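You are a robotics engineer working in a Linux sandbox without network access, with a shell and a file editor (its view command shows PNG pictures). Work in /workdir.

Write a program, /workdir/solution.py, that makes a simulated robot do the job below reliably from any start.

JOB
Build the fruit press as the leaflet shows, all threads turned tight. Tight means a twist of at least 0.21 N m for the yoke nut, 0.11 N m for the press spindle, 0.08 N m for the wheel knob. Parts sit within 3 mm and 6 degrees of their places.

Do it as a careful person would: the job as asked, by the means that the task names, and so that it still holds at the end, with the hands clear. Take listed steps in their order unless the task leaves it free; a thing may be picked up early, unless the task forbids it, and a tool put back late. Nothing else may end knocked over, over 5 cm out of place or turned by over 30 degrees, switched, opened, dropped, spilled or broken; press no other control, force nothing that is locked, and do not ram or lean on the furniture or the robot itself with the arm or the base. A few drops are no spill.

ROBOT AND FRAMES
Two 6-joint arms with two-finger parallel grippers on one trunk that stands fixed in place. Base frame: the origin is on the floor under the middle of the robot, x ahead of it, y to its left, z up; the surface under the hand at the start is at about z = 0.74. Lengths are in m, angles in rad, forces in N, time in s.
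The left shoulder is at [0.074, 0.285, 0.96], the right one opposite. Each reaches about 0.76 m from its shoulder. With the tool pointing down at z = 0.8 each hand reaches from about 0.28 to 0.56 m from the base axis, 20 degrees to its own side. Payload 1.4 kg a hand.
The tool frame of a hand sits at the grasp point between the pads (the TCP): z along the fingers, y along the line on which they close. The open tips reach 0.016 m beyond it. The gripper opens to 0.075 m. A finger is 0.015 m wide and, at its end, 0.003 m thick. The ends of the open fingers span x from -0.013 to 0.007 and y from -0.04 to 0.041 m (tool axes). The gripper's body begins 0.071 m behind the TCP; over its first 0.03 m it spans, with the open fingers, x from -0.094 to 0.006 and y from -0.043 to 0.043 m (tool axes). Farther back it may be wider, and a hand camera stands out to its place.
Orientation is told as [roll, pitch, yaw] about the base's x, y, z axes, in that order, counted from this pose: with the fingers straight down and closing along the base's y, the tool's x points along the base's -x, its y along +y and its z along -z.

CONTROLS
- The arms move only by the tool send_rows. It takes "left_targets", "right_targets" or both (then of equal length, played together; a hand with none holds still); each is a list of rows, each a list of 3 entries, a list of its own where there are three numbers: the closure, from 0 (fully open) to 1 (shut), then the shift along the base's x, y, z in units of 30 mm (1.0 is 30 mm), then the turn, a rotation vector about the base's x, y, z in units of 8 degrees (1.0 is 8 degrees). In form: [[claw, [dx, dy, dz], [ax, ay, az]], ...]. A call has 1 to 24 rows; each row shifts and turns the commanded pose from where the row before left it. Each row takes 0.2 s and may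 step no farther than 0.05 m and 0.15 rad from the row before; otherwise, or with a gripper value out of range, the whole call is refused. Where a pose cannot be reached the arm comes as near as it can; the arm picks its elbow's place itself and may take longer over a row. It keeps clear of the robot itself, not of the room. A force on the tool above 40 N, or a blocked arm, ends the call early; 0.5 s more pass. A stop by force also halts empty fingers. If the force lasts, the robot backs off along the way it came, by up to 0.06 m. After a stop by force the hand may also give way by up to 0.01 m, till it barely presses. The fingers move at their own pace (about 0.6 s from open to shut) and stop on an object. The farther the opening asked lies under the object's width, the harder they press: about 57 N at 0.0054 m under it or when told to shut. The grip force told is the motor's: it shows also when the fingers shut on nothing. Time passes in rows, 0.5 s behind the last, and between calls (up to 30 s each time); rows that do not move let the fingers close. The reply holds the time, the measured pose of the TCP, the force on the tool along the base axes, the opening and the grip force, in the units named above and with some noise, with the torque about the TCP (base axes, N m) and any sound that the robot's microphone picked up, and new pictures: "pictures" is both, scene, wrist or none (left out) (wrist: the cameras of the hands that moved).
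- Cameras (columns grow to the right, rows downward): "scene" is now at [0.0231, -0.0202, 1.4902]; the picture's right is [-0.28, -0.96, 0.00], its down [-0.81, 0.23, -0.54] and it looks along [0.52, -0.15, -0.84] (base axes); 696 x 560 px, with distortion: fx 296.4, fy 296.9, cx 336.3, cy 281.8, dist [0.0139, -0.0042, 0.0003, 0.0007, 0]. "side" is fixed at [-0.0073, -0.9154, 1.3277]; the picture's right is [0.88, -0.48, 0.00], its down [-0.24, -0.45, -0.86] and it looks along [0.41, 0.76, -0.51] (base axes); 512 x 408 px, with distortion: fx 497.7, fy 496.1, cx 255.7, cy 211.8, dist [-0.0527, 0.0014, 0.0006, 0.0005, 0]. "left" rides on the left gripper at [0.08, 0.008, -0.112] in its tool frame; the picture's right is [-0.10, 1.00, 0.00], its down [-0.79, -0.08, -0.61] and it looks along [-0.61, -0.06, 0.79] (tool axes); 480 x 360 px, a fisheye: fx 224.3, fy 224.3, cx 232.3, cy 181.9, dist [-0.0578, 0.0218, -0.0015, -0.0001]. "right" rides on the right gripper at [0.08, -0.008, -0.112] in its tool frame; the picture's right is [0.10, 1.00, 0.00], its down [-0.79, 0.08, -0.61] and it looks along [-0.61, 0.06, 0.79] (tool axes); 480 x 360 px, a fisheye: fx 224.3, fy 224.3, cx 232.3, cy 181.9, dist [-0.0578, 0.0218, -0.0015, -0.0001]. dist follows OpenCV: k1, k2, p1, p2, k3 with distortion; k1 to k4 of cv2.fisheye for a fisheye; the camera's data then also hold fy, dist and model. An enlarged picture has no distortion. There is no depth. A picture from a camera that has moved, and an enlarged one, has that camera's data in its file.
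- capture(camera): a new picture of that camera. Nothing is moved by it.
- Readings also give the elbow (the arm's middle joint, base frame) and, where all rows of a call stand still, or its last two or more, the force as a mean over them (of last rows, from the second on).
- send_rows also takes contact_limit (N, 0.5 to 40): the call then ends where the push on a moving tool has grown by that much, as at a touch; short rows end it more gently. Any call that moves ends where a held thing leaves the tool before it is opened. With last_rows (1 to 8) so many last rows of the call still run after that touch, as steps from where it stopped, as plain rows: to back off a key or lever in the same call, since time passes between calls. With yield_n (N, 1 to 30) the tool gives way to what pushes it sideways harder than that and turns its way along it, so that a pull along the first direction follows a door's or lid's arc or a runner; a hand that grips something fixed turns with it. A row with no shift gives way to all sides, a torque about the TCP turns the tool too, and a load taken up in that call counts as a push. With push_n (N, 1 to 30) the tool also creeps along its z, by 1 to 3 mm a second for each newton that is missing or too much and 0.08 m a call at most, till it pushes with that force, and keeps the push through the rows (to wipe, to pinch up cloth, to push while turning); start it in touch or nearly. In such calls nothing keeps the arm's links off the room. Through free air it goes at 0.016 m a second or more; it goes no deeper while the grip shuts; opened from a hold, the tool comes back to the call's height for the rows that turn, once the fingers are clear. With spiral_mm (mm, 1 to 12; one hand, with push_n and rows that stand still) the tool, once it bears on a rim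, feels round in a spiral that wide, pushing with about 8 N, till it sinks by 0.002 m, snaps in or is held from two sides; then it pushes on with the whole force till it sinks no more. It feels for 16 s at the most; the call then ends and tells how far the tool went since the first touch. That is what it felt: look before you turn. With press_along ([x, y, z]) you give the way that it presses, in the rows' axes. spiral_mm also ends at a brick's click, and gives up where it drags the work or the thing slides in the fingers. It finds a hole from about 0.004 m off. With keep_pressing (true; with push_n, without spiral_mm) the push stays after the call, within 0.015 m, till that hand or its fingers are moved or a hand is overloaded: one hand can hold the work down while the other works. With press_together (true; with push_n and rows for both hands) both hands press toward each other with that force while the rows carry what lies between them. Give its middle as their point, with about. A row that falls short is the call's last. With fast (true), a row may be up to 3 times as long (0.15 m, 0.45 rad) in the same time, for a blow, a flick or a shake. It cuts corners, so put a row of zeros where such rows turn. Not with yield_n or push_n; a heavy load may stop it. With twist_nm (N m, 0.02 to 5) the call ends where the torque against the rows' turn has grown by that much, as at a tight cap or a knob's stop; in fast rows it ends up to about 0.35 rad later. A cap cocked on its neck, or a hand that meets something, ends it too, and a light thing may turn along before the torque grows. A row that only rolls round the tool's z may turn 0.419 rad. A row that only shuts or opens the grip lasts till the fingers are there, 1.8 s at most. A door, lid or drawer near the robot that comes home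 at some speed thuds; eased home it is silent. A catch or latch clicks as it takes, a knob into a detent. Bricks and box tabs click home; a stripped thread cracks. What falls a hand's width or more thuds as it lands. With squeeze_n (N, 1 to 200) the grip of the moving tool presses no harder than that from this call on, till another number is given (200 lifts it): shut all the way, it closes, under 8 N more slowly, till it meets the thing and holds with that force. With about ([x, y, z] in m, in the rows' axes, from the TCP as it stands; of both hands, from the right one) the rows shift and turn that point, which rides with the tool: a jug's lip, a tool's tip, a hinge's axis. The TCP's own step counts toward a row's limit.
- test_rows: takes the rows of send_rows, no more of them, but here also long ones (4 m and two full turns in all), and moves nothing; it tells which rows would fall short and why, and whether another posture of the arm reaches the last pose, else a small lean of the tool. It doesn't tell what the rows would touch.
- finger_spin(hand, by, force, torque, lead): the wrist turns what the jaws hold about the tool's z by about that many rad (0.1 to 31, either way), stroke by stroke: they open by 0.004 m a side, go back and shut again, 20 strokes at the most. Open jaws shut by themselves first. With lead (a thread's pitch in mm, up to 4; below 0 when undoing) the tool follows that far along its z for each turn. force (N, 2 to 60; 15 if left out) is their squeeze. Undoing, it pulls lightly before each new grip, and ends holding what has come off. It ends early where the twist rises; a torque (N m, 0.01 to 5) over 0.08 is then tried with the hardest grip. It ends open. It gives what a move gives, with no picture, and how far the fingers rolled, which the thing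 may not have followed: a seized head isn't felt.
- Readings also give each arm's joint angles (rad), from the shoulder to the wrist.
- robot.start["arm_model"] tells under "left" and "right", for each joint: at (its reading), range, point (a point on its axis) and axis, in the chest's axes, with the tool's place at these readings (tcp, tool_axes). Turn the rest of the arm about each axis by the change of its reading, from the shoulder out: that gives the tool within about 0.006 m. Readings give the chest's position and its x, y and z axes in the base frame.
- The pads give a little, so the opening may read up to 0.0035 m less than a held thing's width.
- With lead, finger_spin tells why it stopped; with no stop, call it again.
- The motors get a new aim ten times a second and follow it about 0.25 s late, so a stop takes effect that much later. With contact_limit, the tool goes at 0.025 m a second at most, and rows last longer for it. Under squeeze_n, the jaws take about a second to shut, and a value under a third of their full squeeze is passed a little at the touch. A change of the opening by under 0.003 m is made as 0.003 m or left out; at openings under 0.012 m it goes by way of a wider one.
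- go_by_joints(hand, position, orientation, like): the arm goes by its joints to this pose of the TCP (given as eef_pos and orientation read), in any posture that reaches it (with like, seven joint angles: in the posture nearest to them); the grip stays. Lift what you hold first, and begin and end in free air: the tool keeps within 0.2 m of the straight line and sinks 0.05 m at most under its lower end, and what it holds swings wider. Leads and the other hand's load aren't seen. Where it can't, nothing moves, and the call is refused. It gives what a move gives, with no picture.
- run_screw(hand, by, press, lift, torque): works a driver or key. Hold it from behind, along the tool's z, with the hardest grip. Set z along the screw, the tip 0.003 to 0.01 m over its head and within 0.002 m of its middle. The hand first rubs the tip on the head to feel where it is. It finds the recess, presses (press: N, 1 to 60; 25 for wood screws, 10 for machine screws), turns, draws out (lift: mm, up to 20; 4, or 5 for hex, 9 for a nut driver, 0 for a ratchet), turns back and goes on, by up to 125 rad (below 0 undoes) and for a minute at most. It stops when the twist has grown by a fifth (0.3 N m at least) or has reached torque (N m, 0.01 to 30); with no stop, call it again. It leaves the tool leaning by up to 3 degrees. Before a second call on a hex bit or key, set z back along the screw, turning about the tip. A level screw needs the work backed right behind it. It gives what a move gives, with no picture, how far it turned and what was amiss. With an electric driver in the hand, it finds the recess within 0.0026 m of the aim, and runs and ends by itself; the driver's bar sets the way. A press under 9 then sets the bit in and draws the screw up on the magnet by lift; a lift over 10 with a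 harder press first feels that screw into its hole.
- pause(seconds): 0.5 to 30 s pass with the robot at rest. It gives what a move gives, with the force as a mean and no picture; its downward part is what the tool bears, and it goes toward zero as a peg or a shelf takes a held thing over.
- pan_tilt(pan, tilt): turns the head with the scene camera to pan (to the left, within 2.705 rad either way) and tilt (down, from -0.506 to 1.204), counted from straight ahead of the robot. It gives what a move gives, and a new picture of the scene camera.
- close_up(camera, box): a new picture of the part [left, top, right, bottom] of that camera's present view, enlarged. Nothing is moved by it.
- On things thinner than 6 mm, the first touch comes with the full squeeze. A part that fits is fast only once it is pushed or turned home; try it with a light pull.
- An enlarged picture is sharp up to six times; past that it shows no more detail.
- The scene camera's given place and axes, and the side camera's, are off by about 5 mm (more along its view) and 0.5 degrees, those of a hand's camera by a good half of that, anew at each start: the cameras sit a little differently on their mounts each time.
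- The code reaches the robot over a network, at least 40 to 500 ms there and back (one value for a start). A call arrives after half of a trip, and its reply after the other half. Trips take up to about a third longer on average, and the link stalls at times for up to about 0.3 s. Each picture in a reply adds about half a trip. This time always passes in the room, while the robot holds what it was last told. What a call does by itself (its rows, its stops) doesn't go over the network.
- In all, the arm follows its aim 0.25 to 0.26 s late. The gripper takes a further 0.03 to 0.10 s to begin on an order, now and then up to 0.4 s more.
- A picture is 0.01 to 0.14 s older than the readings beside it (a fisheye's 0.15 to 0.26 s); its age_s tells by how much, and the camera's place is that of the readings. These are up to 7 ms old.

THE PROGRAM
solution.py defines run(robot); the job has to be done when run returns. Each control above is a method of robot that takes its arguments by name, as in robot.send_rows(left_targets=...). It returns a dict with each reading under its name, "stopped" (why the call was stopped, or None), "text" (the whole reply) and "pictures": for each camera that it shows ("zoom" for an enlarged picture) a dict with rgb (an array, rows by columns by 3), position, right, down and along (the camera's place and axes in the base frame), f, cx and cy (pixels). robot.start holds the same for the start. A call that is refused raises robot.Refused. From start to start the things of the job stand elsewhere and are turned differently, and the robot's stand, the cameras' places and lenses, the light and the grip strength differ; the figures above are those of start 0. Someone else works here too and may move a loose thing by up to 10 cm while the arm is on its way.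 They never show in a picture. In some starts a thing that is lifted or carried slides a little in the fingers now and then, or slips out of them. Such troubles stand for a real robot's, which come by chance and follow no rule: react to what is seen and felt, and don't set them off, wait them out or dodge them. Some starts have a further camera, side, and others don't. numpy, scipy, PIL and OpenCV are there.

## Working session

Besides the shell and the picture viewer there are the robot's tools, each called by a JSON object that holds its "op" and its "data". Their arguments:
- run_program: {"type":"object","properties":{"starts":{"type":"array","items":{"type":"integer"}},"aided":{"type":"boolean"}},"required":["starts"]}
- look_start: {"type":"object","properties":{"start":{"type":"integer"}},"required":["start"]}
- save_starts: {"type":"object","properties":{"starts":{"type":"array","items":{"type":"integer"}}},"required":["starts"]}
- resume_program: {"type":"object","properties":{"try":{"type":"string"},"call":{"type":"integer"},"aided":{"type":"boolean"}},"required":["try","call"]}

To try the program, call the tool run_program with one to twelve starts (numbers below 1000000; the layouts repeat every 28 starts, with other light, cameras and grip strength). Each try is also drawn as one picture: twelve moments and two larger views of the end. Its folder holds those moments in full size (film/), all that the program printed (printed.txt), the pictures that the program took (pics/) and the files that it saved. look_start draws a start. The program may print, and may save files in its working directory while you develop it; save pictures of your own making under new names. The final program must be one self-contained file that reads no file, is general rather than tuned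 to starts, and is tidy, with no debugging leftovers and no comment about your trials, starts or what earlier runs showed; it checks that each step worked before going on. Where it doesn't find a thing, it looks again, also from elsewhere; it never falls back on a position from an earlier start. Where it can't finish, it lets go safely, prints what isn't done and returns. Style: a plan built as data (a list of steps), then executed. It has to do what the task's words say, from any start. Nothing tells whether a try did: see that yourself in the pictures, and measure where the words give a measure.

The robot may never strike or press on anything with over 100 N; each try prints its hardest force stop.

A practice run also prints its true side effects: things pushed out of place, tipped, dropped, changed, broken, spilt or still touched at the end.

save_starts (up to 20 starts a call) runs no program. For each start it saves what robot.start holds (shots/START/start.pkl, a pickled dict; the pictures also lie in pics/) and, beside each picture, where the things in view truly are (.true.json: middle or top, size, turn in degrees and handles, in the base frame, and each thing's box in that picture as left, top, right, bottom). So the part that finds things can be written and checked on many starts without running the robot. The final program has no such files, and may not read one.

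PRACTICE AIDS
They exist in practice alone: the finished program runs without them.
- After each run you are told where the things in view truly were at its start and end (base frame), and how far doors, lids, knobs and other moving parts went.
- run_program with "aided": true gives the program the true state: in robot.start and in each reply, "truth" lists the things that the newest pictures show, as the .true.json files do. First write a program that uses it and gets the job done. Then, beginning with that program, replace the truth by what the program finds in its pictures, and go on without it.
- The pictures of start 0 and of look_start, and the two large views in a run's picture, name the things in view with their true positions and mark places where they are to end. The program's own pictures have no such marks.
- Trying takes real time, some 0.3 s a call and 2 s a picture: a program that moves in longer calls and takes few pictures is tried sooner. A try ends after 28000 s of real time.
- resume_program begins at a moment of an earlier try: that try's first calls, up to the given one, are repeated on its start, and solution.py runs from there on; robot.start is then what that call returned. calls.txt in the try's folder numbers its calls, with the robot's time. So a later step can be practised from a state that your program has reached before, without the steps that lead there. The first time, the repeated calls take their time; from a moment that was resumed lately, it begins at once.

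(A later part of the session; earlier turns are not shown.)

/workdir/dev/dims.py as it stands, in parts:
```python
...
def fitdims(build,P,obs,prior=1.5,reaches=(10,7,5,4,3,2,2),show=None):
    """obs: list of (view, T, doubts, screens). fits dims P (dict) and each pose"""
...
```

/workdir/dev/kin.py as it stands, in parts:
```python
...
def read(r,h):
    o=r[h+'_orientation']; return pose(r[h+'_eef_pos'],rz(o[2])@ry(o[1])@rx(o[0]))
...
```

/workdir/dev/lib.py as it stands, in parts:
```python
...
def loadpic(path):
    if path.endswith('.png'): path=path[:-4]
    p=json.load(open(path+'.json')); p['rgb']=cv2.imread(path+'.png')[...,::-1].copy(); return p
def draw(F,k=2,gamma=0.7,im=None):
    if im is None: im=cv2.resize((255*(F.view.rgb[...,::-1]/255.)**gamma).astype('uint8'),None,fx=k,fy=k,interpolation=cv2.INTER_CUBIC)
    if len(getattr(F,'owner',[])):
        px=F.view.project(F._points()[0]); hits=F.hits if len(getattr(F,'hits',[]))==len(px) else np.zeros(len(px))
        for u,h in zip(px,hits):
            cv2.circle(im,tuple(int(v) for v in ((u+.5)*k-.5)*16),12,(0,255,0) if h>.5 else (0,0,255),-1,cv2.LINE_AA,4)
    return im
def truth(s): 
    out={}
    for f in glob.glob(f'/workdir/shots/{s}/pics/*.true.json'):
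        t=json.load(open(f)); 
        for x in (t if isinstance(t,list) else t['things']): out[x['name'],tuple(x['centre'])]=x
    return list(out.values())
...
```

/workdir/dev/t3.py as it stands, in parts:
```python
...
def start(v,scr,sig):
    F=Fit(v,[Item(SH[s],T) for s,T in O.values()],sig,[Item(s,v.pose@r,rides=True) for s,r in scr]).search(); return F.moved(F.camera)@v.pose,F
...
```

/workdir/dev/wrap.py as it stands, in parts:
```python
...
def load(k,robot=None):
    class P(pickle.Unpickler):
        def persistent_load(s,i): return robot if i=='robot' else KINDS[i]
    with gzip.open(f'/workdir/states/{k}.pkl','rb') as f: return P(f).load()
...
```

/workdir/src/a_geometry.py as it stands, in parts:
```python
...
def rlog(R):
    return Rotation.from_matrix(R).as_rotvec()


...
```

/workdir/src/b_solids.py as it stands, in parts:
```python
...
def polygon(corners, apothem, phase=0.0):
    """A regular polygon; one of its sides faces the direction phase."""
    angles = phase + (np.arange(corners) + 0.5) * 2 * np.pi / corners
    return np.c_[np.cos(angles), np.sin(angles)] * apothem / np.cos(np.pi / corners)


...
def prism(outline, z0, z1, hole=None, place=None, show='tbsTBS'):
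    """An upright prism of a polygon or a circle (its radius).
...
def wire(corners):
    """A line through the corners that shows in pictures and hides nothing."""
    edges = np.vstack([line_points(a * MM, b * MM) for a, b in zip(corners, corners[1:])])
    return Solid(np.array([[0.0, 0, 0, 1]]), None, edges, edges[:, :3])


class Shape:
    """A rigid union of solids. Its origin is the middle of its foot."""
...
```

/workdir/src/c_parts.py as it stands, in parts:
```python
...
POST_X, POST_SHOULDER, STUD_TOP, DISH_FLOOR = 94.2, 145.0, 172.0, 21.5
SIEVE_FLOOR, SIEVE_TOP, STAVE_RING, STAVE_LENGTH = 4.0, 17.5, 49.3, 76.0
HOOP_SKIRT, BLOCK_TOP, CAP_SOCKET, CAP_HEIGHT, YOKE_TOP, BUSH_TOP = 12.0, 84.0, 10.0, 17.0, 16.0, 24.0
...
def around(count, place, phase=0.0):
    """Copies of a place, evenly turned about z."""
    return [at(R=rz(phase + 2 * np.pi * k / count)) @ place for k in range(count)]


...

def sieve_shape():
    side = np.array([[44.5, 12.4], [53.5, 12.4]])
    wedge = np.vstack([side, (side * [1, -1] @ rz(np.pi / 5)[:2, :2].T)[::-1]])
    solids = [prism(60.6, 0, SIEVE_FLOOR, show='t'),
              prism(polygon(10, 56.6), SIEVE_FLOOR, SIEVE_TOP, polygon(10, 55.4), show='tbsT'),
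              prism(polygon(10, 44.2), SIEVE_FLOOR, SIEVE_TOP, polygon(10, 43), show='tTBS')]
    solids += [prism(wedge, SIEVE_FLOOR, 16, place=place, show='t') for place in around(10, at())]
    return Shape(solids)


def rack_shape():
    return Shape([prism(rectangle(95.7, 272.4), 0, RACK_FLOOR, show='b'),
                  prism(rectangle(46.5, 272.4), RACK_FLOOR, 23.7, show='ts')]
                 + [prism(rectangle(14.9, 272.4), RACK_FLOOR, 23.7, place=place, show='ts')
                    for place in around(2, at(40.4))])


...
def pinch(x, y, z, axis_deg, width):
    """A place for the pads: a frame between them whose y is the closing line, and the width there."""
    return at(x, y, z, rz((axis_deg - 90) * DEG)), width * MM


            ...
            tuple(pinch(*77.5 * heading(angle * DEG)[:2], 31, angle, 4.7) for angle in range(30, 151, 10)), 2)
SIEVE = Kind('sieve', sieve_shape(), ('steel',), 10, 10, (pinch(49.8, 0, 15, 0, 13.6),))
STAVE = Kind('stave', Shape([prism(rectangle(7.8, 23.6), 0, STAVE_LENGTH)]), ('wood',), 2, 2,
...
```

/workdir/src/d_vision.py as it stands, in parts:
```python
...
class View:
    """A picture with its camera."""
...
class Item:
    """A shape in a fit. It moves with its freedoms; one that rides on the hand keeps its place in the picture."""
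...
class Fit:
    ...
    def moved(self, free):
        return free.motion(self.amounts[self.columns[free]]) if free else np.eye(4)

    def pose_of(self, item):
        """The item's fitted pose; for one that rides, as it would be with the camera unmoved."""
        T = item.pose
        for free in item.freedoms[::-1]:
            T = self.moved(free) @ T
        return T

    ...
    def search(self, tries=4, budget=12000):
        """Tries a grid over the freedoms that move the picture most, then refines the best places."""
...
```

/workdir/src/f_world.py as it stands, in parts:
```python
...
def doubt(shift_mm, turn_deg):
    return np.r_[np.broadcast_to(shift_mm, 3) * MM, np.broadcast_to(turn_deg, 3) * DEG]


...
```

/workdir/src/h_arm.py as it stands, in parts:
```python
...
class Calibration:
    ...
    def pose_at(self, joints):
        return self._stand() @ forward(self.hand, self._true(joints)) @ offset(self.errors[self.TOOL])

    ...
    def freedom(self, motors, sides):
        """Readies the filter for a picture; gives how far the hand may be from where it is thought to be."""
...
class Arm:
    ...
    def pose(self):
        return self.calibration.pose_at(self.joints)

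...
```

```bash
cd /workdir; cat src/j_job.py; cat dev/lib.py; cat runs/013_start5/log.txt
```

```text
# ---------------------------------------------------------------- doing the steps

class Missing(Failed):
    """A thing is not where it was thought to be."""

    def __init__(self, thing):
        super().__init__(f'the {thing.name} is not where it was')
        self.thing = thing


class Job:
    PARKED = {'left': np.array([-0.35, -0.3, 0.97, 1.37, 0, 0]), 'right': np.array([0, -0.3, 0.97, 1.37, 0, 0])}
    HOLD_DOUBT = doubt((1.5, 0.7, 1.2), (1.5, 3, 1.5))
    HOVER, PRESS = 5 * MM, 3 * MM
    PROBES = [(0, 0), (0, 0)] + [radius * heading(2.4 * k)[:2] for k, radius in enumerate(np.sqrt(np.linspace(0.5, 6, 22)))]

    def __init__(self, robot):
        self.world, self.arms = World(), [Arm(robot, hand) for hand in HANDS]
        self.head, self.planner = Head(robot, self.world), Planner(self.world, self.arms)

    # ---- getting about

    def travel(self, arm, T, opening=None):
        for other in self.arms:
            if other is not arm:
                self.park(other)
        up, onward = self.planner.route(arm, T, opening)
        if up:
            arm.follow(up)
        if opening:
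            arm.set_opening(opening)
        arm.arrive(onward[:-1], T)

    def park(self, arm):
        if not arm.parked:
            up, onward = self.planner.route(arm, arm.calibration.pose_at(self.PARKED[arm.hand]))
            if up:
                arm.follow(up)
            arm.follow(onward, exact=False)
            arm.parked = True

    # ---- looking

    def look(self, arm, wanted=(), points=None):
        """Takes a picture with the hand's camera and learns from it where the hand, its load and the things are."""
        view = arm.picture(points)
        camera = arm.calibration.freedom(arm.motors, arm.sides)
        view.pose, screens = arm.pose @ arm.mount, arm.screens()
        if arm.held:
            self.find_load(arm, view, screens)
            screens.append(Item(arm.held.kind.shape, arm.pose @ arm.hold, rides=True))
        fit = self.world.fit(view, camera, screens, wanted)
        if fit:
            mine = fit.columns[camera]
            arm.calibration.learn(arm.sides, camera, fit.amounts[mine], fit.covariance[mine, mine])
            view.pose = arm.pose @ arm.mount
        return view

    def find_load(self, arm, view, screens):
        """Measures how the thing in the hand lies there."""
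        if arm.opening < arm.held_width - 4.5 * MM:
            raise Blocked(f'the {arm.held.name} has slipped out of the {arm.hand} hand')
        for scale in (1, 3.5):
            spread = np.diag(self.HOLD_DOUBT * [scale, 1, scale, 1, scale, 1])
            item = Item(arm.held.kind.shape, arm.pose @ arm.hold, (Freedom(arm.pose @ pose(PAD), spread),))
            fit = Fit(view, [item], None, screens).search()
            if item.seen >= 12 and item.match >= GOOD_MATCH:
                arm.hold = inv(arm.pose) @ fit.pose_of(item)
                return

    def sight(self, arm, thing, points):
        """A look that has to show the thing, or something that rests on it."""
        root = thing.stack[0]
        root.doubt = np.maximum(root.doubt, (root.doubt > 0) * doubt(0.7, 0.4))
        for points in (points, None):
            view = self.look(arm, thing.stack, points)
            if thing.doubt[5] > 20 * DEG:
                self.world.find_turn(thing, view, arm.screens())
            if any(other.shown for other in self.world.things if thing in other.stack):
                return
        raise Missing(thing)

    def calibrate(self, arm):
        """Looks at the things on the arm's side from a few places, which shows the errors of its joints."""
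        near = sorted(self.world.located(), key=lambda thing: norm(thing.middle - SHOULDER[arm.hand]))
        middle = np.mean([thing.middle for thing in near[:4]] + [self.world.base.middle] * 3, 0)
        for side in (0, 0.9, -0.9, 0.4, -0.4):
            T = self.planner.outlook(arm, middle, side)
            if T is not None and arm.calibration.looks < 3:
                self.travel(arm, T, 0.07)
                self.look(arm)
        if arm.calibration.looks < 2:
            raise Failed(f'the {arm.hand} camera does not show the parts')

    def prepare(self):
        for arm in self.arms:
            arm.find_fingers()
            arm.follow(np.linspace(arm.joints, self.PARKED[arm.hand], 14)[1:], exact=False)
            arm.parked = True
        self.head.survey()

    # ---- taking and putting

    def reach_for(self, thing, grasp):
        """Shuts the fingers on a thing; gives its pose in the hand, or None where it lies too unlike what was planned."""
        arm, hold = grasp.arm, inv(grasp.pose) @ thing.pose
        if arm.calibration.looks < 2:
            self.calibrate(arm)

        def over(height):
            return raised(thing.pose @ inv(hold), height)
        terrain = self.world.terrain()
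        low = self.planner.rise(apply(over(0), hand_clouds(grasp.opening)[0]), terrain, 15) - 5 * MM
        high = max(low, self.planner.headroom(arm, over(0), arm.cloud(grasp.opening), terrain))
        self.travel(arm, over(high), grasp.opening)
        for _ in range(3):
            self.sight(arm, thing, np.vstack([apply(thing.pose, thing.kind.shape.skin[::5]), arm.pose[:3, 3]]))
            change = twist_of(inv(grasp.pose) @ over(0))
            if norm(change[:3]) > 15 * MM or norm(change[3:]) > 7 * DEG:
                return None
            miss = arm.miss(over(low))
            if miss > 0.25 * grasp.gap:
                arm.settle(over(low), 0.3 * grasp.gap)
            if miss < 2 * grasp.gap:
                break
        arm.follow(arm.straight(over(0), 8 * MM), still=1)
        if arm.miss(over(0)) > 4 * MM:
            raise Blocked(f'the fingers do not get around the {thing.name}')
        arm.resume(1.0)
        aside = apply(inv(arm.pose) @ over(0), PAD) - PAD
        arm.jaws(0)
        if not -4.5 * MM < arm.opening - grasp.width < 2.5 * MM:
            arm.jaws(grasp.opening)
            raise Missing(thing)
        return shifted(hold, aside * [1, 0, 1])

    def put(self, thing, move):
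        arm, grasp, place, fold, shape = move.give.arm, move.give, move.place, move.fold, thing.kind.shape

        def over(height, aside=(0, 0)):
            seat = shifted(place.entry @ fold, np.r_[aside, height])
            return self.planner.holding(arm, seat, grasp)

        def look(height):
            points = apply(place.entry @ fold, shape.skin[::5])
            points = np.vstack([points + UP * height, points, apply(arm.pose @ arm.hold, shape.skin[::5])])
            points = np.vstack([points[points[:, 2] < points[:, 2].min() + height + 0.03], arm.pose[:3, 3]])
            if place.support:
                self.sight(arm, place.support.stack[0], points)
            else:
                self.look(arm, (), points)

        def lower(height, aside=(0, 0)):
            """Gives how high over its place the thing has come to rest."""
            arm.follow(arm.straight(over(height, aside), 5 * MM), still=1)
            return (arm.pose @ arm.hold)[2, 3] - place.entry[2, 3]
        top = max([0, *(gate for gate, _ in place.gates)]) + self.HOVER
        high = max(top, self.planner.headroom(arm, over(0), arm.cloud(), self.world.terrain()))
        self.travel(arm, over(high))
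        look(high)
        aside = (0, 0)
        for gate, play in place.gates or ((0, 5 * MM),):
            for attempt, probe in enumerate(self.PROBES):
                aside = np.array(probe) * min(play, 1.2 * MM)
                arm.settle(over(gate + self.HOVER, aside), max(play, 1.2 * MM))
                if attempt % 4 == 0 and (play < 3 * MM or attempt):
                    look(gate + self.HOVER)
                    if arm.miss(over(gate + self.HOVER, aside)) > max(0.7 * play, 0.8 * MM):
                        arm.settle(over(gate + self.HOVER, aside), max(play, 1.2 * MM))
                if gate < 2 * MM or lower(gate - 7 * MM, aside) < gate - min(3.5 * MM, gate / 2):
                    break
            else:
                raise Failed(f'the {thing.name} does not go in')
        if lower(-self.PRESS, aside) > 2.5 * MM:
            raise Failed(f'the {thing.name} does not go all the way down')
        if place.thread:
            self.screw(arm, grasp, place)
        self.release(arm, grasp.opening, place.pose @ fold, place.support)
        self.back_off(arm, thing)

    def release(self, arm, opening, T, support):
        arm.resume(1.0)
        arm.jaws(opening)
        arm.held.put(T, support, SEATED if support else ON_TABLE)
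        arm.held = None

    def back_off(self, arm, thing):
        """Lifts the open hand off a thing and looks at it."""
        height = self.planner.rise(apply(arm.pose, hand_clouds(arm.opening)[0]), self.world.terrain(), 15)
        T = raised(arm.pose, height)
        arm.follow(arm.straight(T, 8 * MM), still=1)
        self.sight(arm, thing, apply(thing.pose, thing.kind.shape.skin[::5]))

    def carry(self, thing, move):
        arm = move.take.arm
        arm.hold = self.reach_for(thing, move.take)
        if arm.hold is not None:
            arm.held, arm.held_width, thing.local = thing, move.take.width, None
            self.put(thing, move)

    def screw(self, arm, grasp, place):
        raise Failed('no screwing yet')

    # ---- the base

    def bring_base_near(self):
        base = self.world.base
        for _ in range(3):
            goal, in_way = self.planner.site()
            if np.allclose(goal, base.pose):
                return
            way = [(BASE.shape, blend(base.pose, goal, share)) for share in np.linspace(0, 1, 7)]
            for thing in in_way:
                self.carry(thing, self.planner.move_aside(thing, way, goal[:3, 3]))
            self.pull(self.planner.pull(goal), goal[:3, 3] - base.pose[:3, 3])

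    def pull(self, grasp, shift):
        """Drags the base by its rim, with a pull that grows till it follows."""
        arm, base = grasp.arm, self.world.base
        if self.reach_for(base, grasp) is None:
            return
        start, before, way, force, done = arm.pose, base.pose, shift / norm(shift), 6.0, 0.0
        for _ in range(30):
            aim = min(done + 0.02, norm(shift))
            joints = arm.joints_for(shifted(start, way * aim))
            arm.follow([joints], lead=jacobian(arm.hand, joints)[:3].T @ way * force / arm.STIFFNESS, still=1)
            done = (arm.pose[:3, 3] - start[:3, 3]) @ way
            force += (aim - done) * 130
            if done > norm(shift) - 4 * MM or force > 30:
                break
        arm.follow([arm.joints_for(shifted(start, way * done))], still=1)
        base.put(shifted(before, (arm.pose[:3, 3] - start[:3, 3]) * [1, 1, 0]), None, doubt((4, 4, 0), (0, 0, 4)))
        arm.resume(1.0)
        arm.jaws(grasp.opening)
        self.back_off(arm, base)

    # ---- the steps

    def sits(self, thing, place):
        if not thing.located or thing.support is not place.support:
            return False
        off = inv(place.local) @ thing.local
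        askew = abs(wrap(yaw_of(off), 2 * np.pi / thing.kind.folds)) if thing.kind.looks and not place.thread else 0
        return norm(off[:3, 3]) < 2.8 * MM and max(tilt_of(off), askew) < 5.5 * DEG

    def done(self, step):
        return any(self.sits(step.thing, place) and (step.thing.tight or not place.thread) for place in step.places)

    def do(self, step):
        thing = step.thing
        free = [place for place in step.places
                if not any(self.sits(other, place) for other in self.world.things if other is not thing)]
        for _ in range(5):
            if self.done(step):
                return
            self.carry(thing, self.planner.move(thing, free))
        raise Failed(f'the {thing.name} does not come to sit in its place')
import sys,glob,json,pickle,time,os
for _f in sorted(glob.glob('/workdir/src/*.py')): exec(compile(open(_f).read(),_f,'exec'))
np.set_printoptions(precision=4,suppress=True,linewidth=170)
U=np.r_[[1000]*3,[57.3]*3]
def loadpic(path):
    if path.endswith('.png'): path=path[:-4]
    p=json.load(open(path+'.json')); p['rgb']=cv2.imread(path+'.png')[...,::-1].copy(); return p
def draw(F,k=2,gamma=0.7,im=None):
    if im is None: im=cv2.resize((255*(F.view.rgb[...,::-1]/255.)**gamma).astype('uint8'),None,fx=k,fy=k,interpolation=cv2.INTER_CUBIC)
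    if len(getattr(F,'owner',[])):
        px=F.view.project(F._points()[0]); hits=F.hits if len(getattr(F,'hits',[]))==len(px) else np.zeros(len(px))
        for u,h in zip(px,hits):
            cv2.circle(im,tuple(int(v) for v in ((u+.5)*k-.5)*16),12,(0,255,0) if h>.5 else (0,0,255),-1,cv2.LINE_AA,4)
    return im
def truth(s): 
    out={}
    for f in glob.glob(f'/workdir/shots/{s}/pics/*.true.json'):
        t=json.load(open(f)); 
        for x in (t if isinstance(t,list) else t['things']): out[x['name'],tuple(x['centre'])]=x
    return list(out.values())
DEBUG=os.environ.get('DEBUG')
[1]  l rows1 z231 lag (0.2 0.1 0.0) (-0.0 -0.0 -0.0) F (-0 1 -1) M (0.01 -0.01 0.03) w69.9
[2] fingers left True (-80.0 3.8 113.3)
[3]  l rows13 z558 lag (-6.7 0.7 4.7) (-0.1 -1.0 0.1) F (-0 -2 0) M (0.00 0.07 -0.02) w69.9
[4]  r rows1 z230 lag (0.2 0.1 0.1) (0.0 0.0 0.1) F (0 -1 -1) M (-0.02 0.02 -0.01) w69.9
[5] fingers right True (-85.4 -10.7 118.6)
[6]  r rows13 z555 lag (-6.7 -2.4 1.7) (0.1 -0.8 0.1) F (0 -1 -6) M (0.02 -0.05 -0.01) w69.9
[13] missing []
[13] STATE prepared 51265545ee21 call 6 t 8.9
[13] STEP lay the sieve in the dish
[13] CARRY sieve right tilt 0/0 gaps 10/10 cost 1.0 to press base (0 0 22)
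[13] STATE carry 51265545ee21 call 6 t 8.9
[14]  r rows17 z227 lag (0.2 -0.8 -1.2) (0.0 0.4 0.4) F (-0 1 1) M (0.02 0.04 -0.04) w69.9
[15]  LOOK r corr (4.3 9.0 0.4) (1.3 0.8 0.6) base:383/0.67 sieve:362/0.72 hoop:160/0.85 rack:143/0.73 wheel:117/0.69 yoke:92/0.64 0.3s
[16]  r rows19 z226 lag (-1.0 0.0 -1.6) (0.3 0.4 -0.0) F (0 -1 1) M (0.02 0.03 -0.02) w69.9
[17]  LOOK r corr (-3.1 2.8 -0.9) (1.0 0.4 -0.0) base:223/0.71 yoke:199/0.92 rack:195/0.86 block:132/0.92 holder:101/0.88 sieve:93/0.51 0.2s
[18]  r rows21 z226 lag (0.7 0.3 -1.7) (-0.6 0.2 0.3) F (1 -1 2) M (-0.01 0.01 -0.02) w69.9
[19]  LOOK r corr (0.6 -2.4 -0.7) (-0.3 -0.0 0.0) base:401/0.68 sieve:259/0.67 hoop:161/0.84 rack:150/0.86 yoke:108/0.84 block:90/0.91 0.2s
[20]  r rows15 z50 lag (-0.1 0.1 1.3) (0.1 0.1 -0.3) F (2 0 0) M (-0.05 0.02 -0.01) w33.9
[21]  LOOK r corr (1.0 -3.8 -4.0) (-0.4 -0.1 0.1) sieve:1565/0.55(1.1 0.5 0.0) hoop:18/0.52 0.1s
[22]  r rows3 z43 lag (-1.4 -0.4 -0.6) (-0.1 -0.1 -0.1) F (-1 -0 1) M (0.04 0.01 -0.01) w33.9
[23]  r rows5 z24 lag (-2.6 -0.6 -1.0) (-0.4 0.5 0.0) F (-1 -1 2) M (0.00 0.00 -0.03) w33.9
[24]  r rows1 z24 lag (0.4 1.1 0.1) (0.3 -0.1 -0.1) F (1 -0 1) M (-0.08 0.05 -0.03) w14.5
[24] STATE put 5a9a18b2d46c call 24 t 40.6
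[25] TEXT stopped in row 7 (right hand): the held thing left the tool; the commanded pose is now the measured one stopped in row 7 (right hand): the held thing left the tool; the commanded pose is now the measured one
[25] Traceback (most recent call last):
  File "solution.py", line 9, in run
    log('STEP',step.text); job.do(step)
                           ~~~~~~^^^^^^
  File "/workdir/src/j_job.py", line 258, in do
    self.carry(thing, self.planner.move(thing, free))
    ~~~~~~~~~~^^^^^^^^^^^^^^^^^^^^^^^^^^^^^^^^^^^^^^^
  File "/workdir/dev/wrap.py", line 39, in g
    r=f(s,*a,**k)
  File "/workdir/src/j_job.py", line 201, in carry
    self.put(thing, move)
    ~~~~~~~~^^^^^^^^^^^^^
  File "/workdir/dev/wrap.py", line 39, in g
    r=f(s,*a,**k)
  File "/workdir/src/j_job.py", line 161, in put
    self.travel(arm, over(high))
    ~~~~~~~~~~~^^^^^^^^^^^^^^^^^
  File "/workdir/src/j_job.py", line 31, in travel
    arm.follow(up)
    ~~~~~~~~~~^^^^
  File "/workdir/src/h_arm.py", line 160, in follow
    self._send(rows + [[self.closure, [0, 0, 0], [0, 0, 0]]] * still, **options)
    ~~~~~~~~~~^^^^^^^^^^^^^^^^^^^^^^^^^^^^^^^^^^^^^^^^^^^^^^^^^^^^^^^^^^^^^^^^^^
  File "/workdir/dev/wrap.py", line 39, in g
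    r=f(s,*a,**k)
  File "/workdir/src/h_arm.py", line 141, in _send
    raise Blocked(f"the {self.hand} arm {reply['stopped']}")
lib.Blocked: the right arm stopped in row 7 (right hand): the held thing left the tool; the commanded pose is now the measured one
```

```bash
cd /workdir; ls runs/013_start5 runs/013_start5/pics runs/013_start5/film runs/013_start5/ov; cat runs/013_start5/calls.txt | cut -c1-200; cat runs/013_start5/printed.txt | head -50
```

```text
runs/013_start5:
calls.txt
film
film.png
log.txt
ov
pics
printed.txt
solution.py

runs/013_start5/film:
00_0s.png
01_5s.png
02_5s.png
03_9s.png
04_22s.png
05_22s.png
06_27s.png
07_27s.png
08_32s.png
09_38s.png
10_38s.png
11_43s.png

runs/013_start5/ov:
0015.jpg
0017.jpg
0019.jpg
0021.jpg

runs/013_start5/pics:
000_left.json
000_left.png
000_right.json
000_right.png
000_scene.json
000_scene.png
000_side.json
000_side.png
002_zoom.json
002_zoom.png
006_zoom.json
006_zoom.png
008_scene.json
008_scene.png
009_zoom.json
009_zoom.png
010_zoom.json
010_zoom.png
011_zoom.json
011_zoom.png
012_zoom.json
012_zoom.png
013_zoom.json
013_zoom.png
014_zoom.json
014_zoom.png
017_right.json
017_right.png
019_right.json
019_right.png
023_right.json
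023_right.png
025_zoom.json
025_zoom.png
1 1.0 s send_rows
2 1.1 s close_up
3 4.4 s send_rows
4 5.3 s send_rows
5 5.4 s close_up
6 8.9 s send_rows
7 9.0 s capture
8 9.3 s close_up
9 9.4 s close_up
10 9.5 s close_up
11 9.6 s close_up
12 9.8 s close_up
13 9.9 s close_up
14 22.1 s send_rows
15 22.2 s capture
16 27.1 s send_rows
17 27.1 s capture
18 32.4 s send_rows
19 32.5 s capture
20 36.6 s send_rows
21 36.7 s close_up
22 38.1 s send_rows
23 39.7 s send_rows
24 40.6 s send_rows
25 42.9 s send_rows
[25] r(high)) | File "/workdir/src/j_job.py", line 31, in travel | arm.follow(up) | File "/workdir/src/h_arm.py", line 160, in follow | self._send(rows + [[self.closure, [0, 0, 0], [0, 0, 0]]] * still, **options) | File "/workdir/src/h_arm.py", line 141, in _send | raise Blocked(f"the {self.hand} arm {reply['stopped']}") | lib.Blocked: the right arm stopped in row 7 (right hand): the held thing left the tool; the commanded pose is now the measured one
```

View /workdir/runs/013_start5/ov/0021.jpg

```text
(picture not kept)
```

```bash
cd /workdir; export OMP_NUM_THREADS=1 OPENBLAS_NUM_THREADS=1; cat dev/dims.py; cat > dev/q1.py <<'EOF'
from wrap import *
import sys
run=sys.argv[1]
ims=[]
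for name,hand in (('002_zoom','left'),('006_zoom','right')):
    p=loadpic(f'{run}/pics/{name}')
    v=View(p); s=pickle.load(open('/workdir/shots/5/start.pkl','rb'))
    roll,pitch,yaw=s[f'{hand}_orientation']; T=pose(s[f'{hand}_eef_pos'], rz(yaw)@ry(pitch)@rx(roll))
    mount=inv(T)@View(s['pictures'][hand]).pose
    print(hand,mount[:3,3]*1e3)
    v.pose=mount
    outlines=[Item(Shape([wire((FINGER_OUTLINE+[0,69.9/2,0])*[1,side,1])]),np.eye(4)) for side in FINGERS]
    cam=freedom(v.pose,(2,2,3),0.2); F=Fit(v,outlines,cam).search()
    print([o.match for o in outlines],F.amounts,(F.moved(cam)@mount)[:3,3]*1e3, np.sqrt(np.diag(F.covariance)))
    ims.append(draw(F,1.6,0.5))
cv2.imwrite('/workdir/v/a.jpg',np.hstack(ims))
EOF
cd dev; python3 q1.py /workdir/runs/013_start5; cat /workdir/runs/013_start5/pics/006_zoom.json
```

```text
from lib import *
def fitdims(build,P,obs,prior=1.5,reaches=(10,7,5,4,3,2,2),show=None):
    """obs: list of (view, T, doubts, screens). fits dims P (dict) and each pose"""
    names=list(P); x0=np.array([P[k] for k in names],float); x=x0.copy(); Ts=[o[1] for o in obs]; A=[np.zeros(6) for o in obs]
    for reach in reaches:
        sh=build(**dict(zip(names,x))); shs=[build(**dict(zip(names,x+d))) for d in np.eye(len(x))*.2]
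        n=len(x)+6*len(obs); H=np.zeros((n,n)); g=np.zeros(n); Fs=[]
        for i,(v,T0,dd,scr) in enumerate(obs):
            T=T0@offset(A[i]*dd); it=Item(sh,T,(Freedom(T,np.diag(dd)),)); F=Fit(v,[it],None,scr); F._sample(); px,nm,rates=F._linearise()
            eye=apply(inv(T),v.pose[:3,3]); J=np.zeros((len(px),n)); J[:,len(x)+6*i:len(x)+6*i+6]=np.einsum('ni,nik->nk',nm,rates)
            from scipy.spatial import cKDTree
            for j,s2 in enumerate(shs):
                E=s2.edges_from(eye); k=cKDTree(E*[1,1,1,.003,.003,.003]).query(F.local*[1,1,1,.003,.003,.003])[1]; d=E[k,:3]-F.local[:,:3]; d-=F.local[:,3:]*(d*F.local[:,3:]).sum(1)[:,None]
                d[norm(d,axis=1)>.35*MM]=0; d[norm(d,axis=1)<.05*MM]=0
                J[:,j]=((v.project(apply(T,F.local[:,:3]+d))-px)*nm).sum(1)/.2
            w,s=v.edges_across(px,nm,reach); pull=s*np.exp(-.5*(w/(reach/1.8))**2); W=pull.sum(1)/(pull.sum(1)+.15); m=(pull*w).sum(1)/(pull.sum(1)+1e-9)
            H+=J.T@(J*W[:,None]); g+=J.T@(W*m); F.hits=(np.minimum(2*s,1)*np.exp(-.5*(w/.9)**2)).max(1); Fs.append(F)
        pr=np.r_[np.full(len(x),1/prior**2),np.ones(6*len(obs))]; cur=np.r_[x-x0,np.concatenate(A)]
        d=np.linalg.solve(H+np.diag(pr),g-pr*cur); x+=d[:len(x)]; A=[a+b for a,b in zip(A,d[len(x):].reshape(-1,6))]
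    sd=np.sqrt(np.diag(inv(H+np.diag(pr))))
    print(' '.join(f'{k}={v:.1f}({s:.1f})' for k,v,s in zip(names,x,sd)),[round(F.hits.mean(),2) for F in Fs])
    if show:
        ims=[]
        for F in Fs:
            px=F.view.project(F._points()[0]); c=(px.min(0)+px.max(0))/2; r=(px.max(0)-px.min(0)).max()*.58; k=240/r
            M=np.array([[k,0,240-k*c[0]],[0,k,240-k*c[1]]]); im=cv2.warpAffine((255*(F.view.rgb[...,::-1]/255.)**.6).astype('uint8'),M,(480,480),flags=cv2.INTER_CUBIC)
            for u,h in zip(px,F.hits): cv2.circle(im,tuple((((u-c)*k+240)*16).astype(int).tolist()),14,(0,255,0) if h>.5 else (255,0,255),-1,cv2.LINE_AA,4)
            ims.append(im)
        while len(ims)%4: ims.append(ims[0]*0)
        cv2.imwrite(show,np.vstack([np.hstack(ims[i:i+4]) for i in range(0,len(ims),4)]))
    return dict(zip(names,x))
left [-79.9018   7.7758 111.5147]
[np.float64(0.8817016954412924), np.float64(0.7971870689280702)] [-1.9593  0.6628 -0.4099  1.1504 -0.2667  1.1952] [-79.9913   3.8472 113.2991] [0.228  0.1938 0.0453 0.7798 0.8444 0.3865]
right [-80.1022  -8.2921 110.8348]
[np.float64(0.8596208329687007), np.float64(0.9364960927549059)] [-0.9341  0.2189 -3.174   0.0203  0.2592 -0.5089] [-85.3781 -10.6845 118.6318] [0.2324 0.1904 0.0498 0.7504 0.8208 0.3984]
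{"position": [0.0792, -0.5511, 1.0806], "right": [-0.0951, 0.9953, -0.014], "down": [0.7884, 0.0839, 0.6094], "along": [0.6078, 0.0469, -0.7928], "f": 648.3, "cx": 240.8, "cy": 263.3, "age_s": 0.184}
```

View /workdir/v/a.jpg

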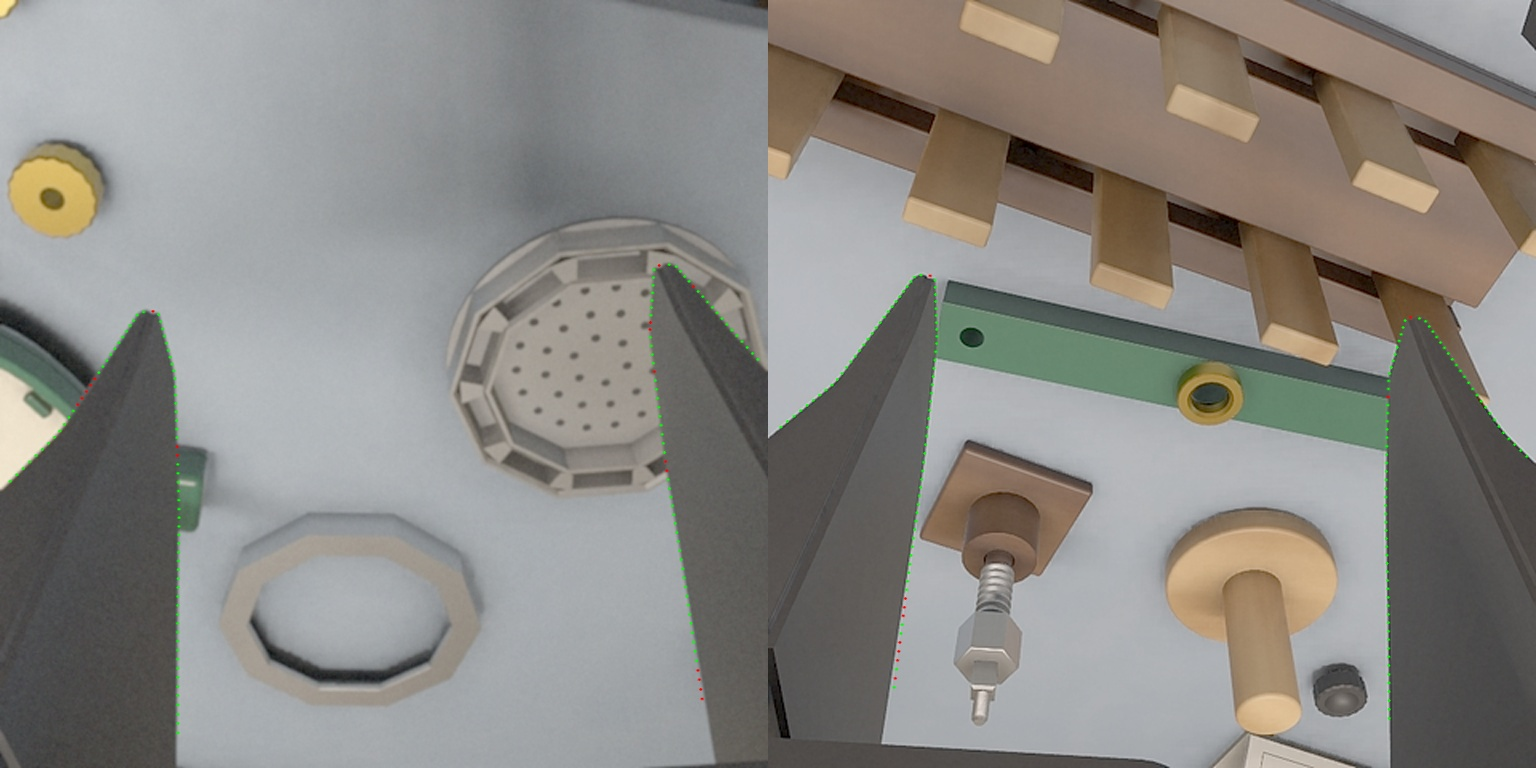

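```bash
cd /workdir/dev; export OMP_NUM_THREADS=1 OPENBLAS_NUM_THREADS=1; python3 -c "
from lib import *
for s in (5,):
  for x in truth(s): print({k:v for k,v in x.items() if k not in ('box',)})
for s in range(8):
  print([(x['name'],x.get('size')) for x in truth(s) if 'sieve' in x['name'] or 'hoop' in x['name']][:2])
" | cut -c1-220 | awk '!/stave/ || c++<1'; cat e4.py
```

```text
{'name': 'press base', 'centre': [0.42, -0.23, 0.826], 'size': [0.22, 0.185, 0.172], 'yaw': -109.0, 'tilt': 0, 'foot_top_z': [0.74, 0.912]}
{'name': 'sieve base', 'centre': [0.43, 0.038, 0.749], 'size': [0.121, 0.121, 0.018], 'yaw': -111.0, 'tilt': 0, 'foot_top_z': [0.74, 0.758]}
{'name': 'beech stave', 'centre': [0.214, -0.414, 0.786], 'size': [0.008, 0.024, 0.076], 'yaw': -17.0, 'tilt': 0, 'foot_top_z': [0.748, 0.824]}
{'name': 'top hoop', 'centre': [0.555, -0.082, 0.747], 'size': [0.117, 0.123, 0.015], 'yaw': -118.0, 'tilt': 0, 'foot_top_z': [0.74, 0.755]}
{'name': 'press block', 'centre': [0.437, -0.461, 0.782], 'size': [0.081, 0.081, 0.084], 'yaw': -91.0, 'tilt': 0, 'foot_top_z': [0.74, 0.824]}
{'name': 'thrust cap', 'centre': [0.224, -0.26, 0.748], 'size': [0.035, 0.035, 0.017], 'yaw': 135.0, 'tilt': 0, 'foot_top_z': [0.74, 0.757]}
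{'name': 'press yoke', 'centre': [0.32, -0.497, 0.752], 'size': [0.214, 0.026, 0.024], 'yaw': -100.0, 'tilt': 0, 'foot_top_z': [0.74, 0.764]}
[('sieve base', [0.121, 0.121, 0.018]), ('top hoop', [0.117, 0.123, 0.015])]
[('sieve base', [0.121, 0.121, 0.018]), ('top hoop', [0.117, 0.123, 0.015])]
[('sieve base', [0.121, 0.121, 0.018]), ('top hoop', [0.117, 0.123, 0.015])]
[('sieve base', [0.121, 0.121, 0.018]), ('top hoop', [0.117, 0.123, 0.015])]
[('sieve base', [0.121, 0.121, 0.018]), ('top hoop', [0.117, 0.123, 0.015])]
[('sieve base', [0.121, 0.121, 0.018]), ('top hoop', [0.117, 0.123, 0.015])]
[('sieve base', [0.121, 0.121, 0.018]), ('top hoop', [0.117, 0.123, 0.015])]
[('sieve base', [0.121, 0.121, 0.018]), ('top hoop', [0.117, 0.123, 0.015])]
from p1 import *
from cam import MOUNT
import kin
for n in map(int,sys.argv[1:]):
  L=pickle.load(open(f'../runs/010_start{n}/log.pkl','rb')); ref=pickle.load(open(f'e1_{n}.pkl','rb')); res=[]
  for e,o in list(zip(L,ref))[::3]:
    w,arms,pl=load(n); a=arms[HANDS.index(e['cam'])]; a.take(e['r']); v=View(e['pic']); t0=time.time()
    cam=a.calibration.freedom(a.motors,a.sides); v.pose=cam.pivot@a.mount
    F=w.fit(v,cam,a.screens())
    res.append((round(F.match,2) if F else 0, round(o['m'],2), round(norm(twist_of(inv(o['T'])@F.moved(cam)@v.pose)[:3])*1e3) if F else -1, round(time.time()-t0,1)))
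  print(n,' '.join(f'{a}/{b}:{c}' for a,b,c,d in res),np.mean([r[3] for r in res]))
```

```bash
cd /workdir; python3 -c "
import cv2,numpy as np
im=cv2.imread('runs/013_start5/pics/025_zoom.png'); print(im.shape)
im=(255*(im/255.*1.25).clip(0,1)**.9).astype('uint8')
cv2.imwrite('v/a.jpg',cv2.resize(im[70:460,20:450],None,fx=2.6,fy=2.6,interpolation=cv2.INTER_CUBIC),[1,92])"
```

```text
(480, 480, 3)
```

View /workdir/v/a.jpg

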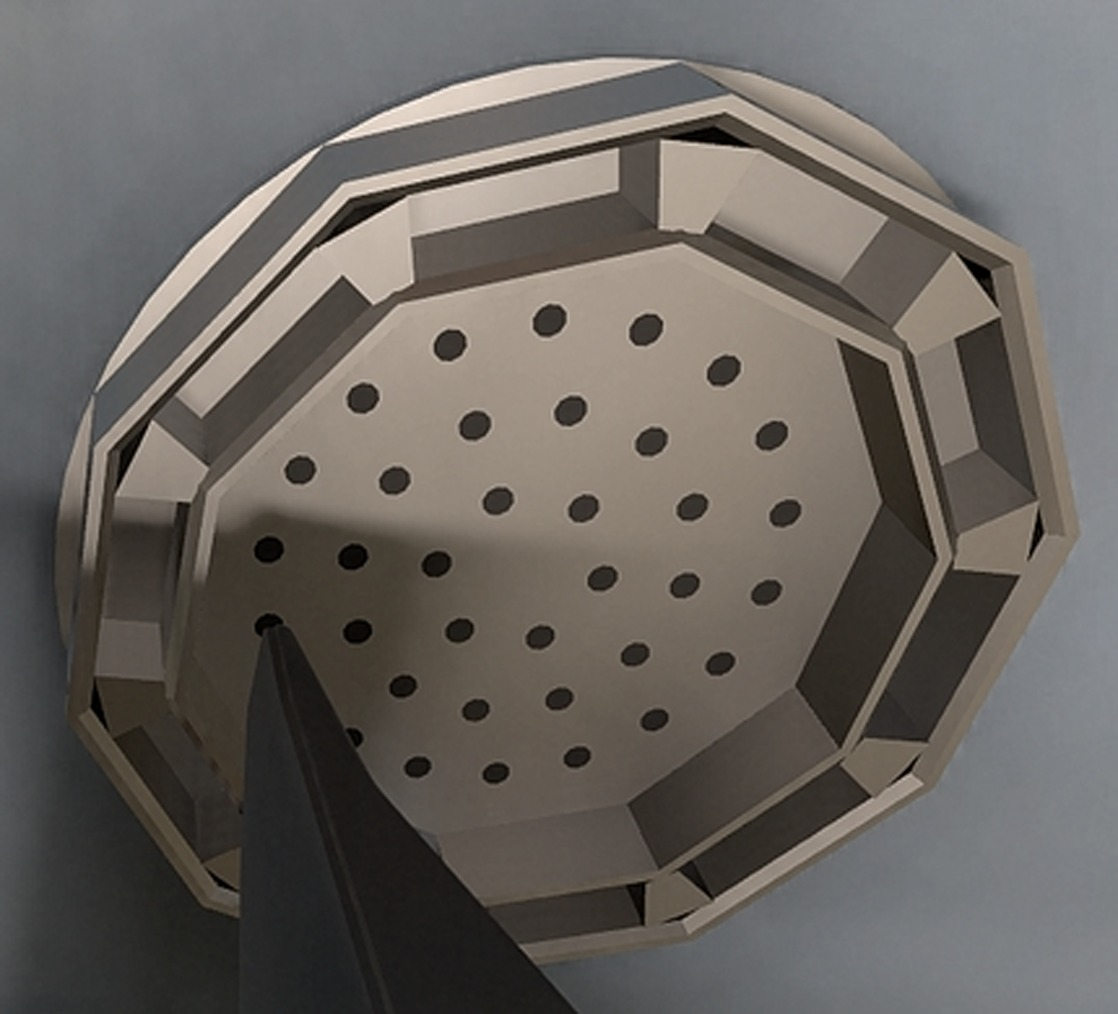

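```bash
cd /workdir/dev; export OMP_NUM_THREADS=1 OPENBLAS_NUM_THREADS=1; cat > q2.py <<'EOF'
from wrap import *
from dims import fitdims
job,n,extra=load('5a9a18b2d46c'); a=job.arms[1]
T=a.pose@a.hold
def build(R,fl,ao,ao2,ao3,ai,ai2,ai3,zt,zc,zw,hw,w0,w1):
    side=np.array([[w0,hw],[w1,hw]]); wedge=np.vstack([side,(side*[1,-1]@rz(np.pi/5)[:2,:2].T)[::-1]])
    s=[prism(R,0,fl,show='t'),
       prism(polygon(10,ao),fl,zt,polygon(10,ao2),show='tbsT'),
       prism(polygon(10,ao2),fl,zc,polygon(10,ao3),show='T'),
       prism(polygon(10,ai2),fl,zt,polygon(10,ai),show='tTBS'),
       prism(polygon(10,ai3),fl,zc,polygon(10,ai2),show='tb')]
    s+=[prism(wedge,fl,zw,place=p,show='t') for p in around(10,at())]
    return Shape(s)
obs=[]
for name in ('025_zoom','002_zoom','017_right','023_right'):
    p=loadpic('/workdir/runs/013_start5/pics/'+name); v=View(p)
    from lib import inverse as ik
    # true pose guess via calibration
    arm=job.arms[0 if name=='002_zoom' else 1]
    scr=[]
    v0=v.pose.copy()
    s=pickle.load(open('/workdir/shots/5/start.pkl','rb')); hand=arm.hand
    roll,pitch,yaw=s[f'{hand}_orientation']; T0=pose(s[f'{hand}_eef_pos'], rz(yaw)@ry(pitch)@rx(roll)); m0=inv(T0)@View(s['pictures'][hand]).pose
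    H=pose(v0[:3,3]-v0[:3,:3]@inv(m0)[:3,:3].T@np.zeros(3),v0[:3,:3])@inv(m0)
    if 'zoom' in name: print(name, np.degrees(rlog(H[:3,:3])))
    P=arm.calibration.pose_at(ik(hand,H)); v.pose=P@arm.mount
    op={'025_zoom':.034}.get(name,.07)
    scr=[Item(PALM,P)]+[Item(FINGERS[sd],P@pose((0,sd*op/2,0))) for sd in FINGERS]
    it=Item(SIEVE.shape,T,(freedom(T,(12,12,6) if name=='002_zoom' else 4,2),)); F=Fit(v,[it],None,scr).search(); print(name,it.seen,it.match)
    obs.append((v,F.pose_of(it),doubt(3,2),scr))
P=dict(R=60.5,fl=4,ao=57,ao2=55.5,ao3=54,ai=41.8,ai2=43.3,ai3=44.8,zt=17.6,zc=14.5,zw=15,hw=12.6,w0=44.8,w1=54)
r=fitdims(build,P,obs,prior=1.0,reaches=(5,4,3,3,2,2,2),show='/workdir/v/a.jpg')
EOF
python3 q2.py
```

```text
025_zoom [  0.2042  -1.6955 -21.2134]
025_zoom 1564 0.549531927356046
002_zoom [-0.5262 -0.1725 -0.201 ]
002_zoom 704 0.6522637356539647
017_right 362 0.7187778005467033
023_right 251 0.6797397084609286
R=59.9(0.2) fl=2.3(0.5) ao=56.9(0.2) ao2=55.4(0.2) ao3=53.9(0.2) ai=42.3(0.2) ai2=43.7(0.2) ai3=45.2(0.2) zt=17.2(0.5) zc=15.6(0.5) zw=16.2(0.5) hw=12.2(0.1) w0=45.2(0.2) w1=54.0(0.2) [np.float32(0.88), np.float32(0.73), np.float32(0.69), np.float32(0.64)]
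```

View /workdir/v/a.jpg

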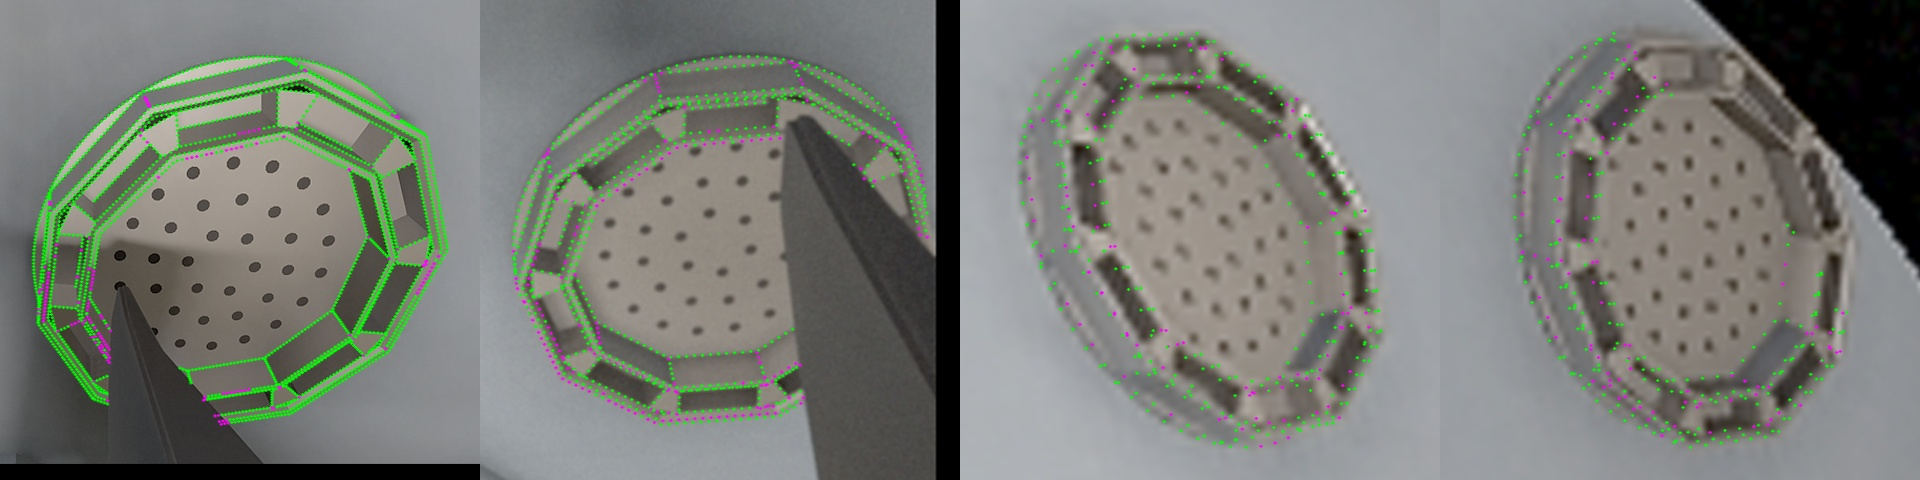

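```bash
cd /workdir; python3 - <<'EOF'
import re
s=open('src/c_parts.py').read()
s=s.replace("SIEVE_FLOOR, SIEVE_TOP, STAVE_RING, STAVE_LENGTH = 4.0, 17.5, 49.3, 76.0","SIEVE_FLOOR, SIEVE_TOP, STAVE_RING, STAVE_LENGTH = 3.0, 18.0, 50.0, 76.0")
a=s.index("def sieve_shape"); b=s.index("def rack_shape")
s=s[:a]+'''def sieve_shape():
    side = np.array([[45.6, 12.4], [54.4, 12.4]])
    wedge = np.vstack([side, (side * [1, -1] @ rz(np.pi / 5)[:2, :2].T)[::-1]])
    walls = ((57.4, 55.9, SIEVE_TOP, 'tbsT'), (55.9, 54.4, 16.4, 'T'), (45.6, 44.1, 16.4, 'tb'), (44.1, 42.6, SIEVE_TOP, 'tTBS'))
    return Shape([prism(60.4, 0, SIEVE_FLOOR, show='t')]
                 + [prism(polygon(10, outer), SIEVE_FLOOR, top, polygon(10, inner), show=show)
                    for outer, inner, top, show in walls]
                 + [prism(wedge, SIEVE_FLOOR, 17, place=place, show='t') for place in around(10, at())])


'''+s[b:]
s=s.replace("(pinch(49.8, 0, 15, 0, 13.6),))","(pinch(STAVE_RING, 0, 11, 0, 14.8),))")
open('src/c_parts.py','w').write(s)
EOF
```

```text
(no output)
```

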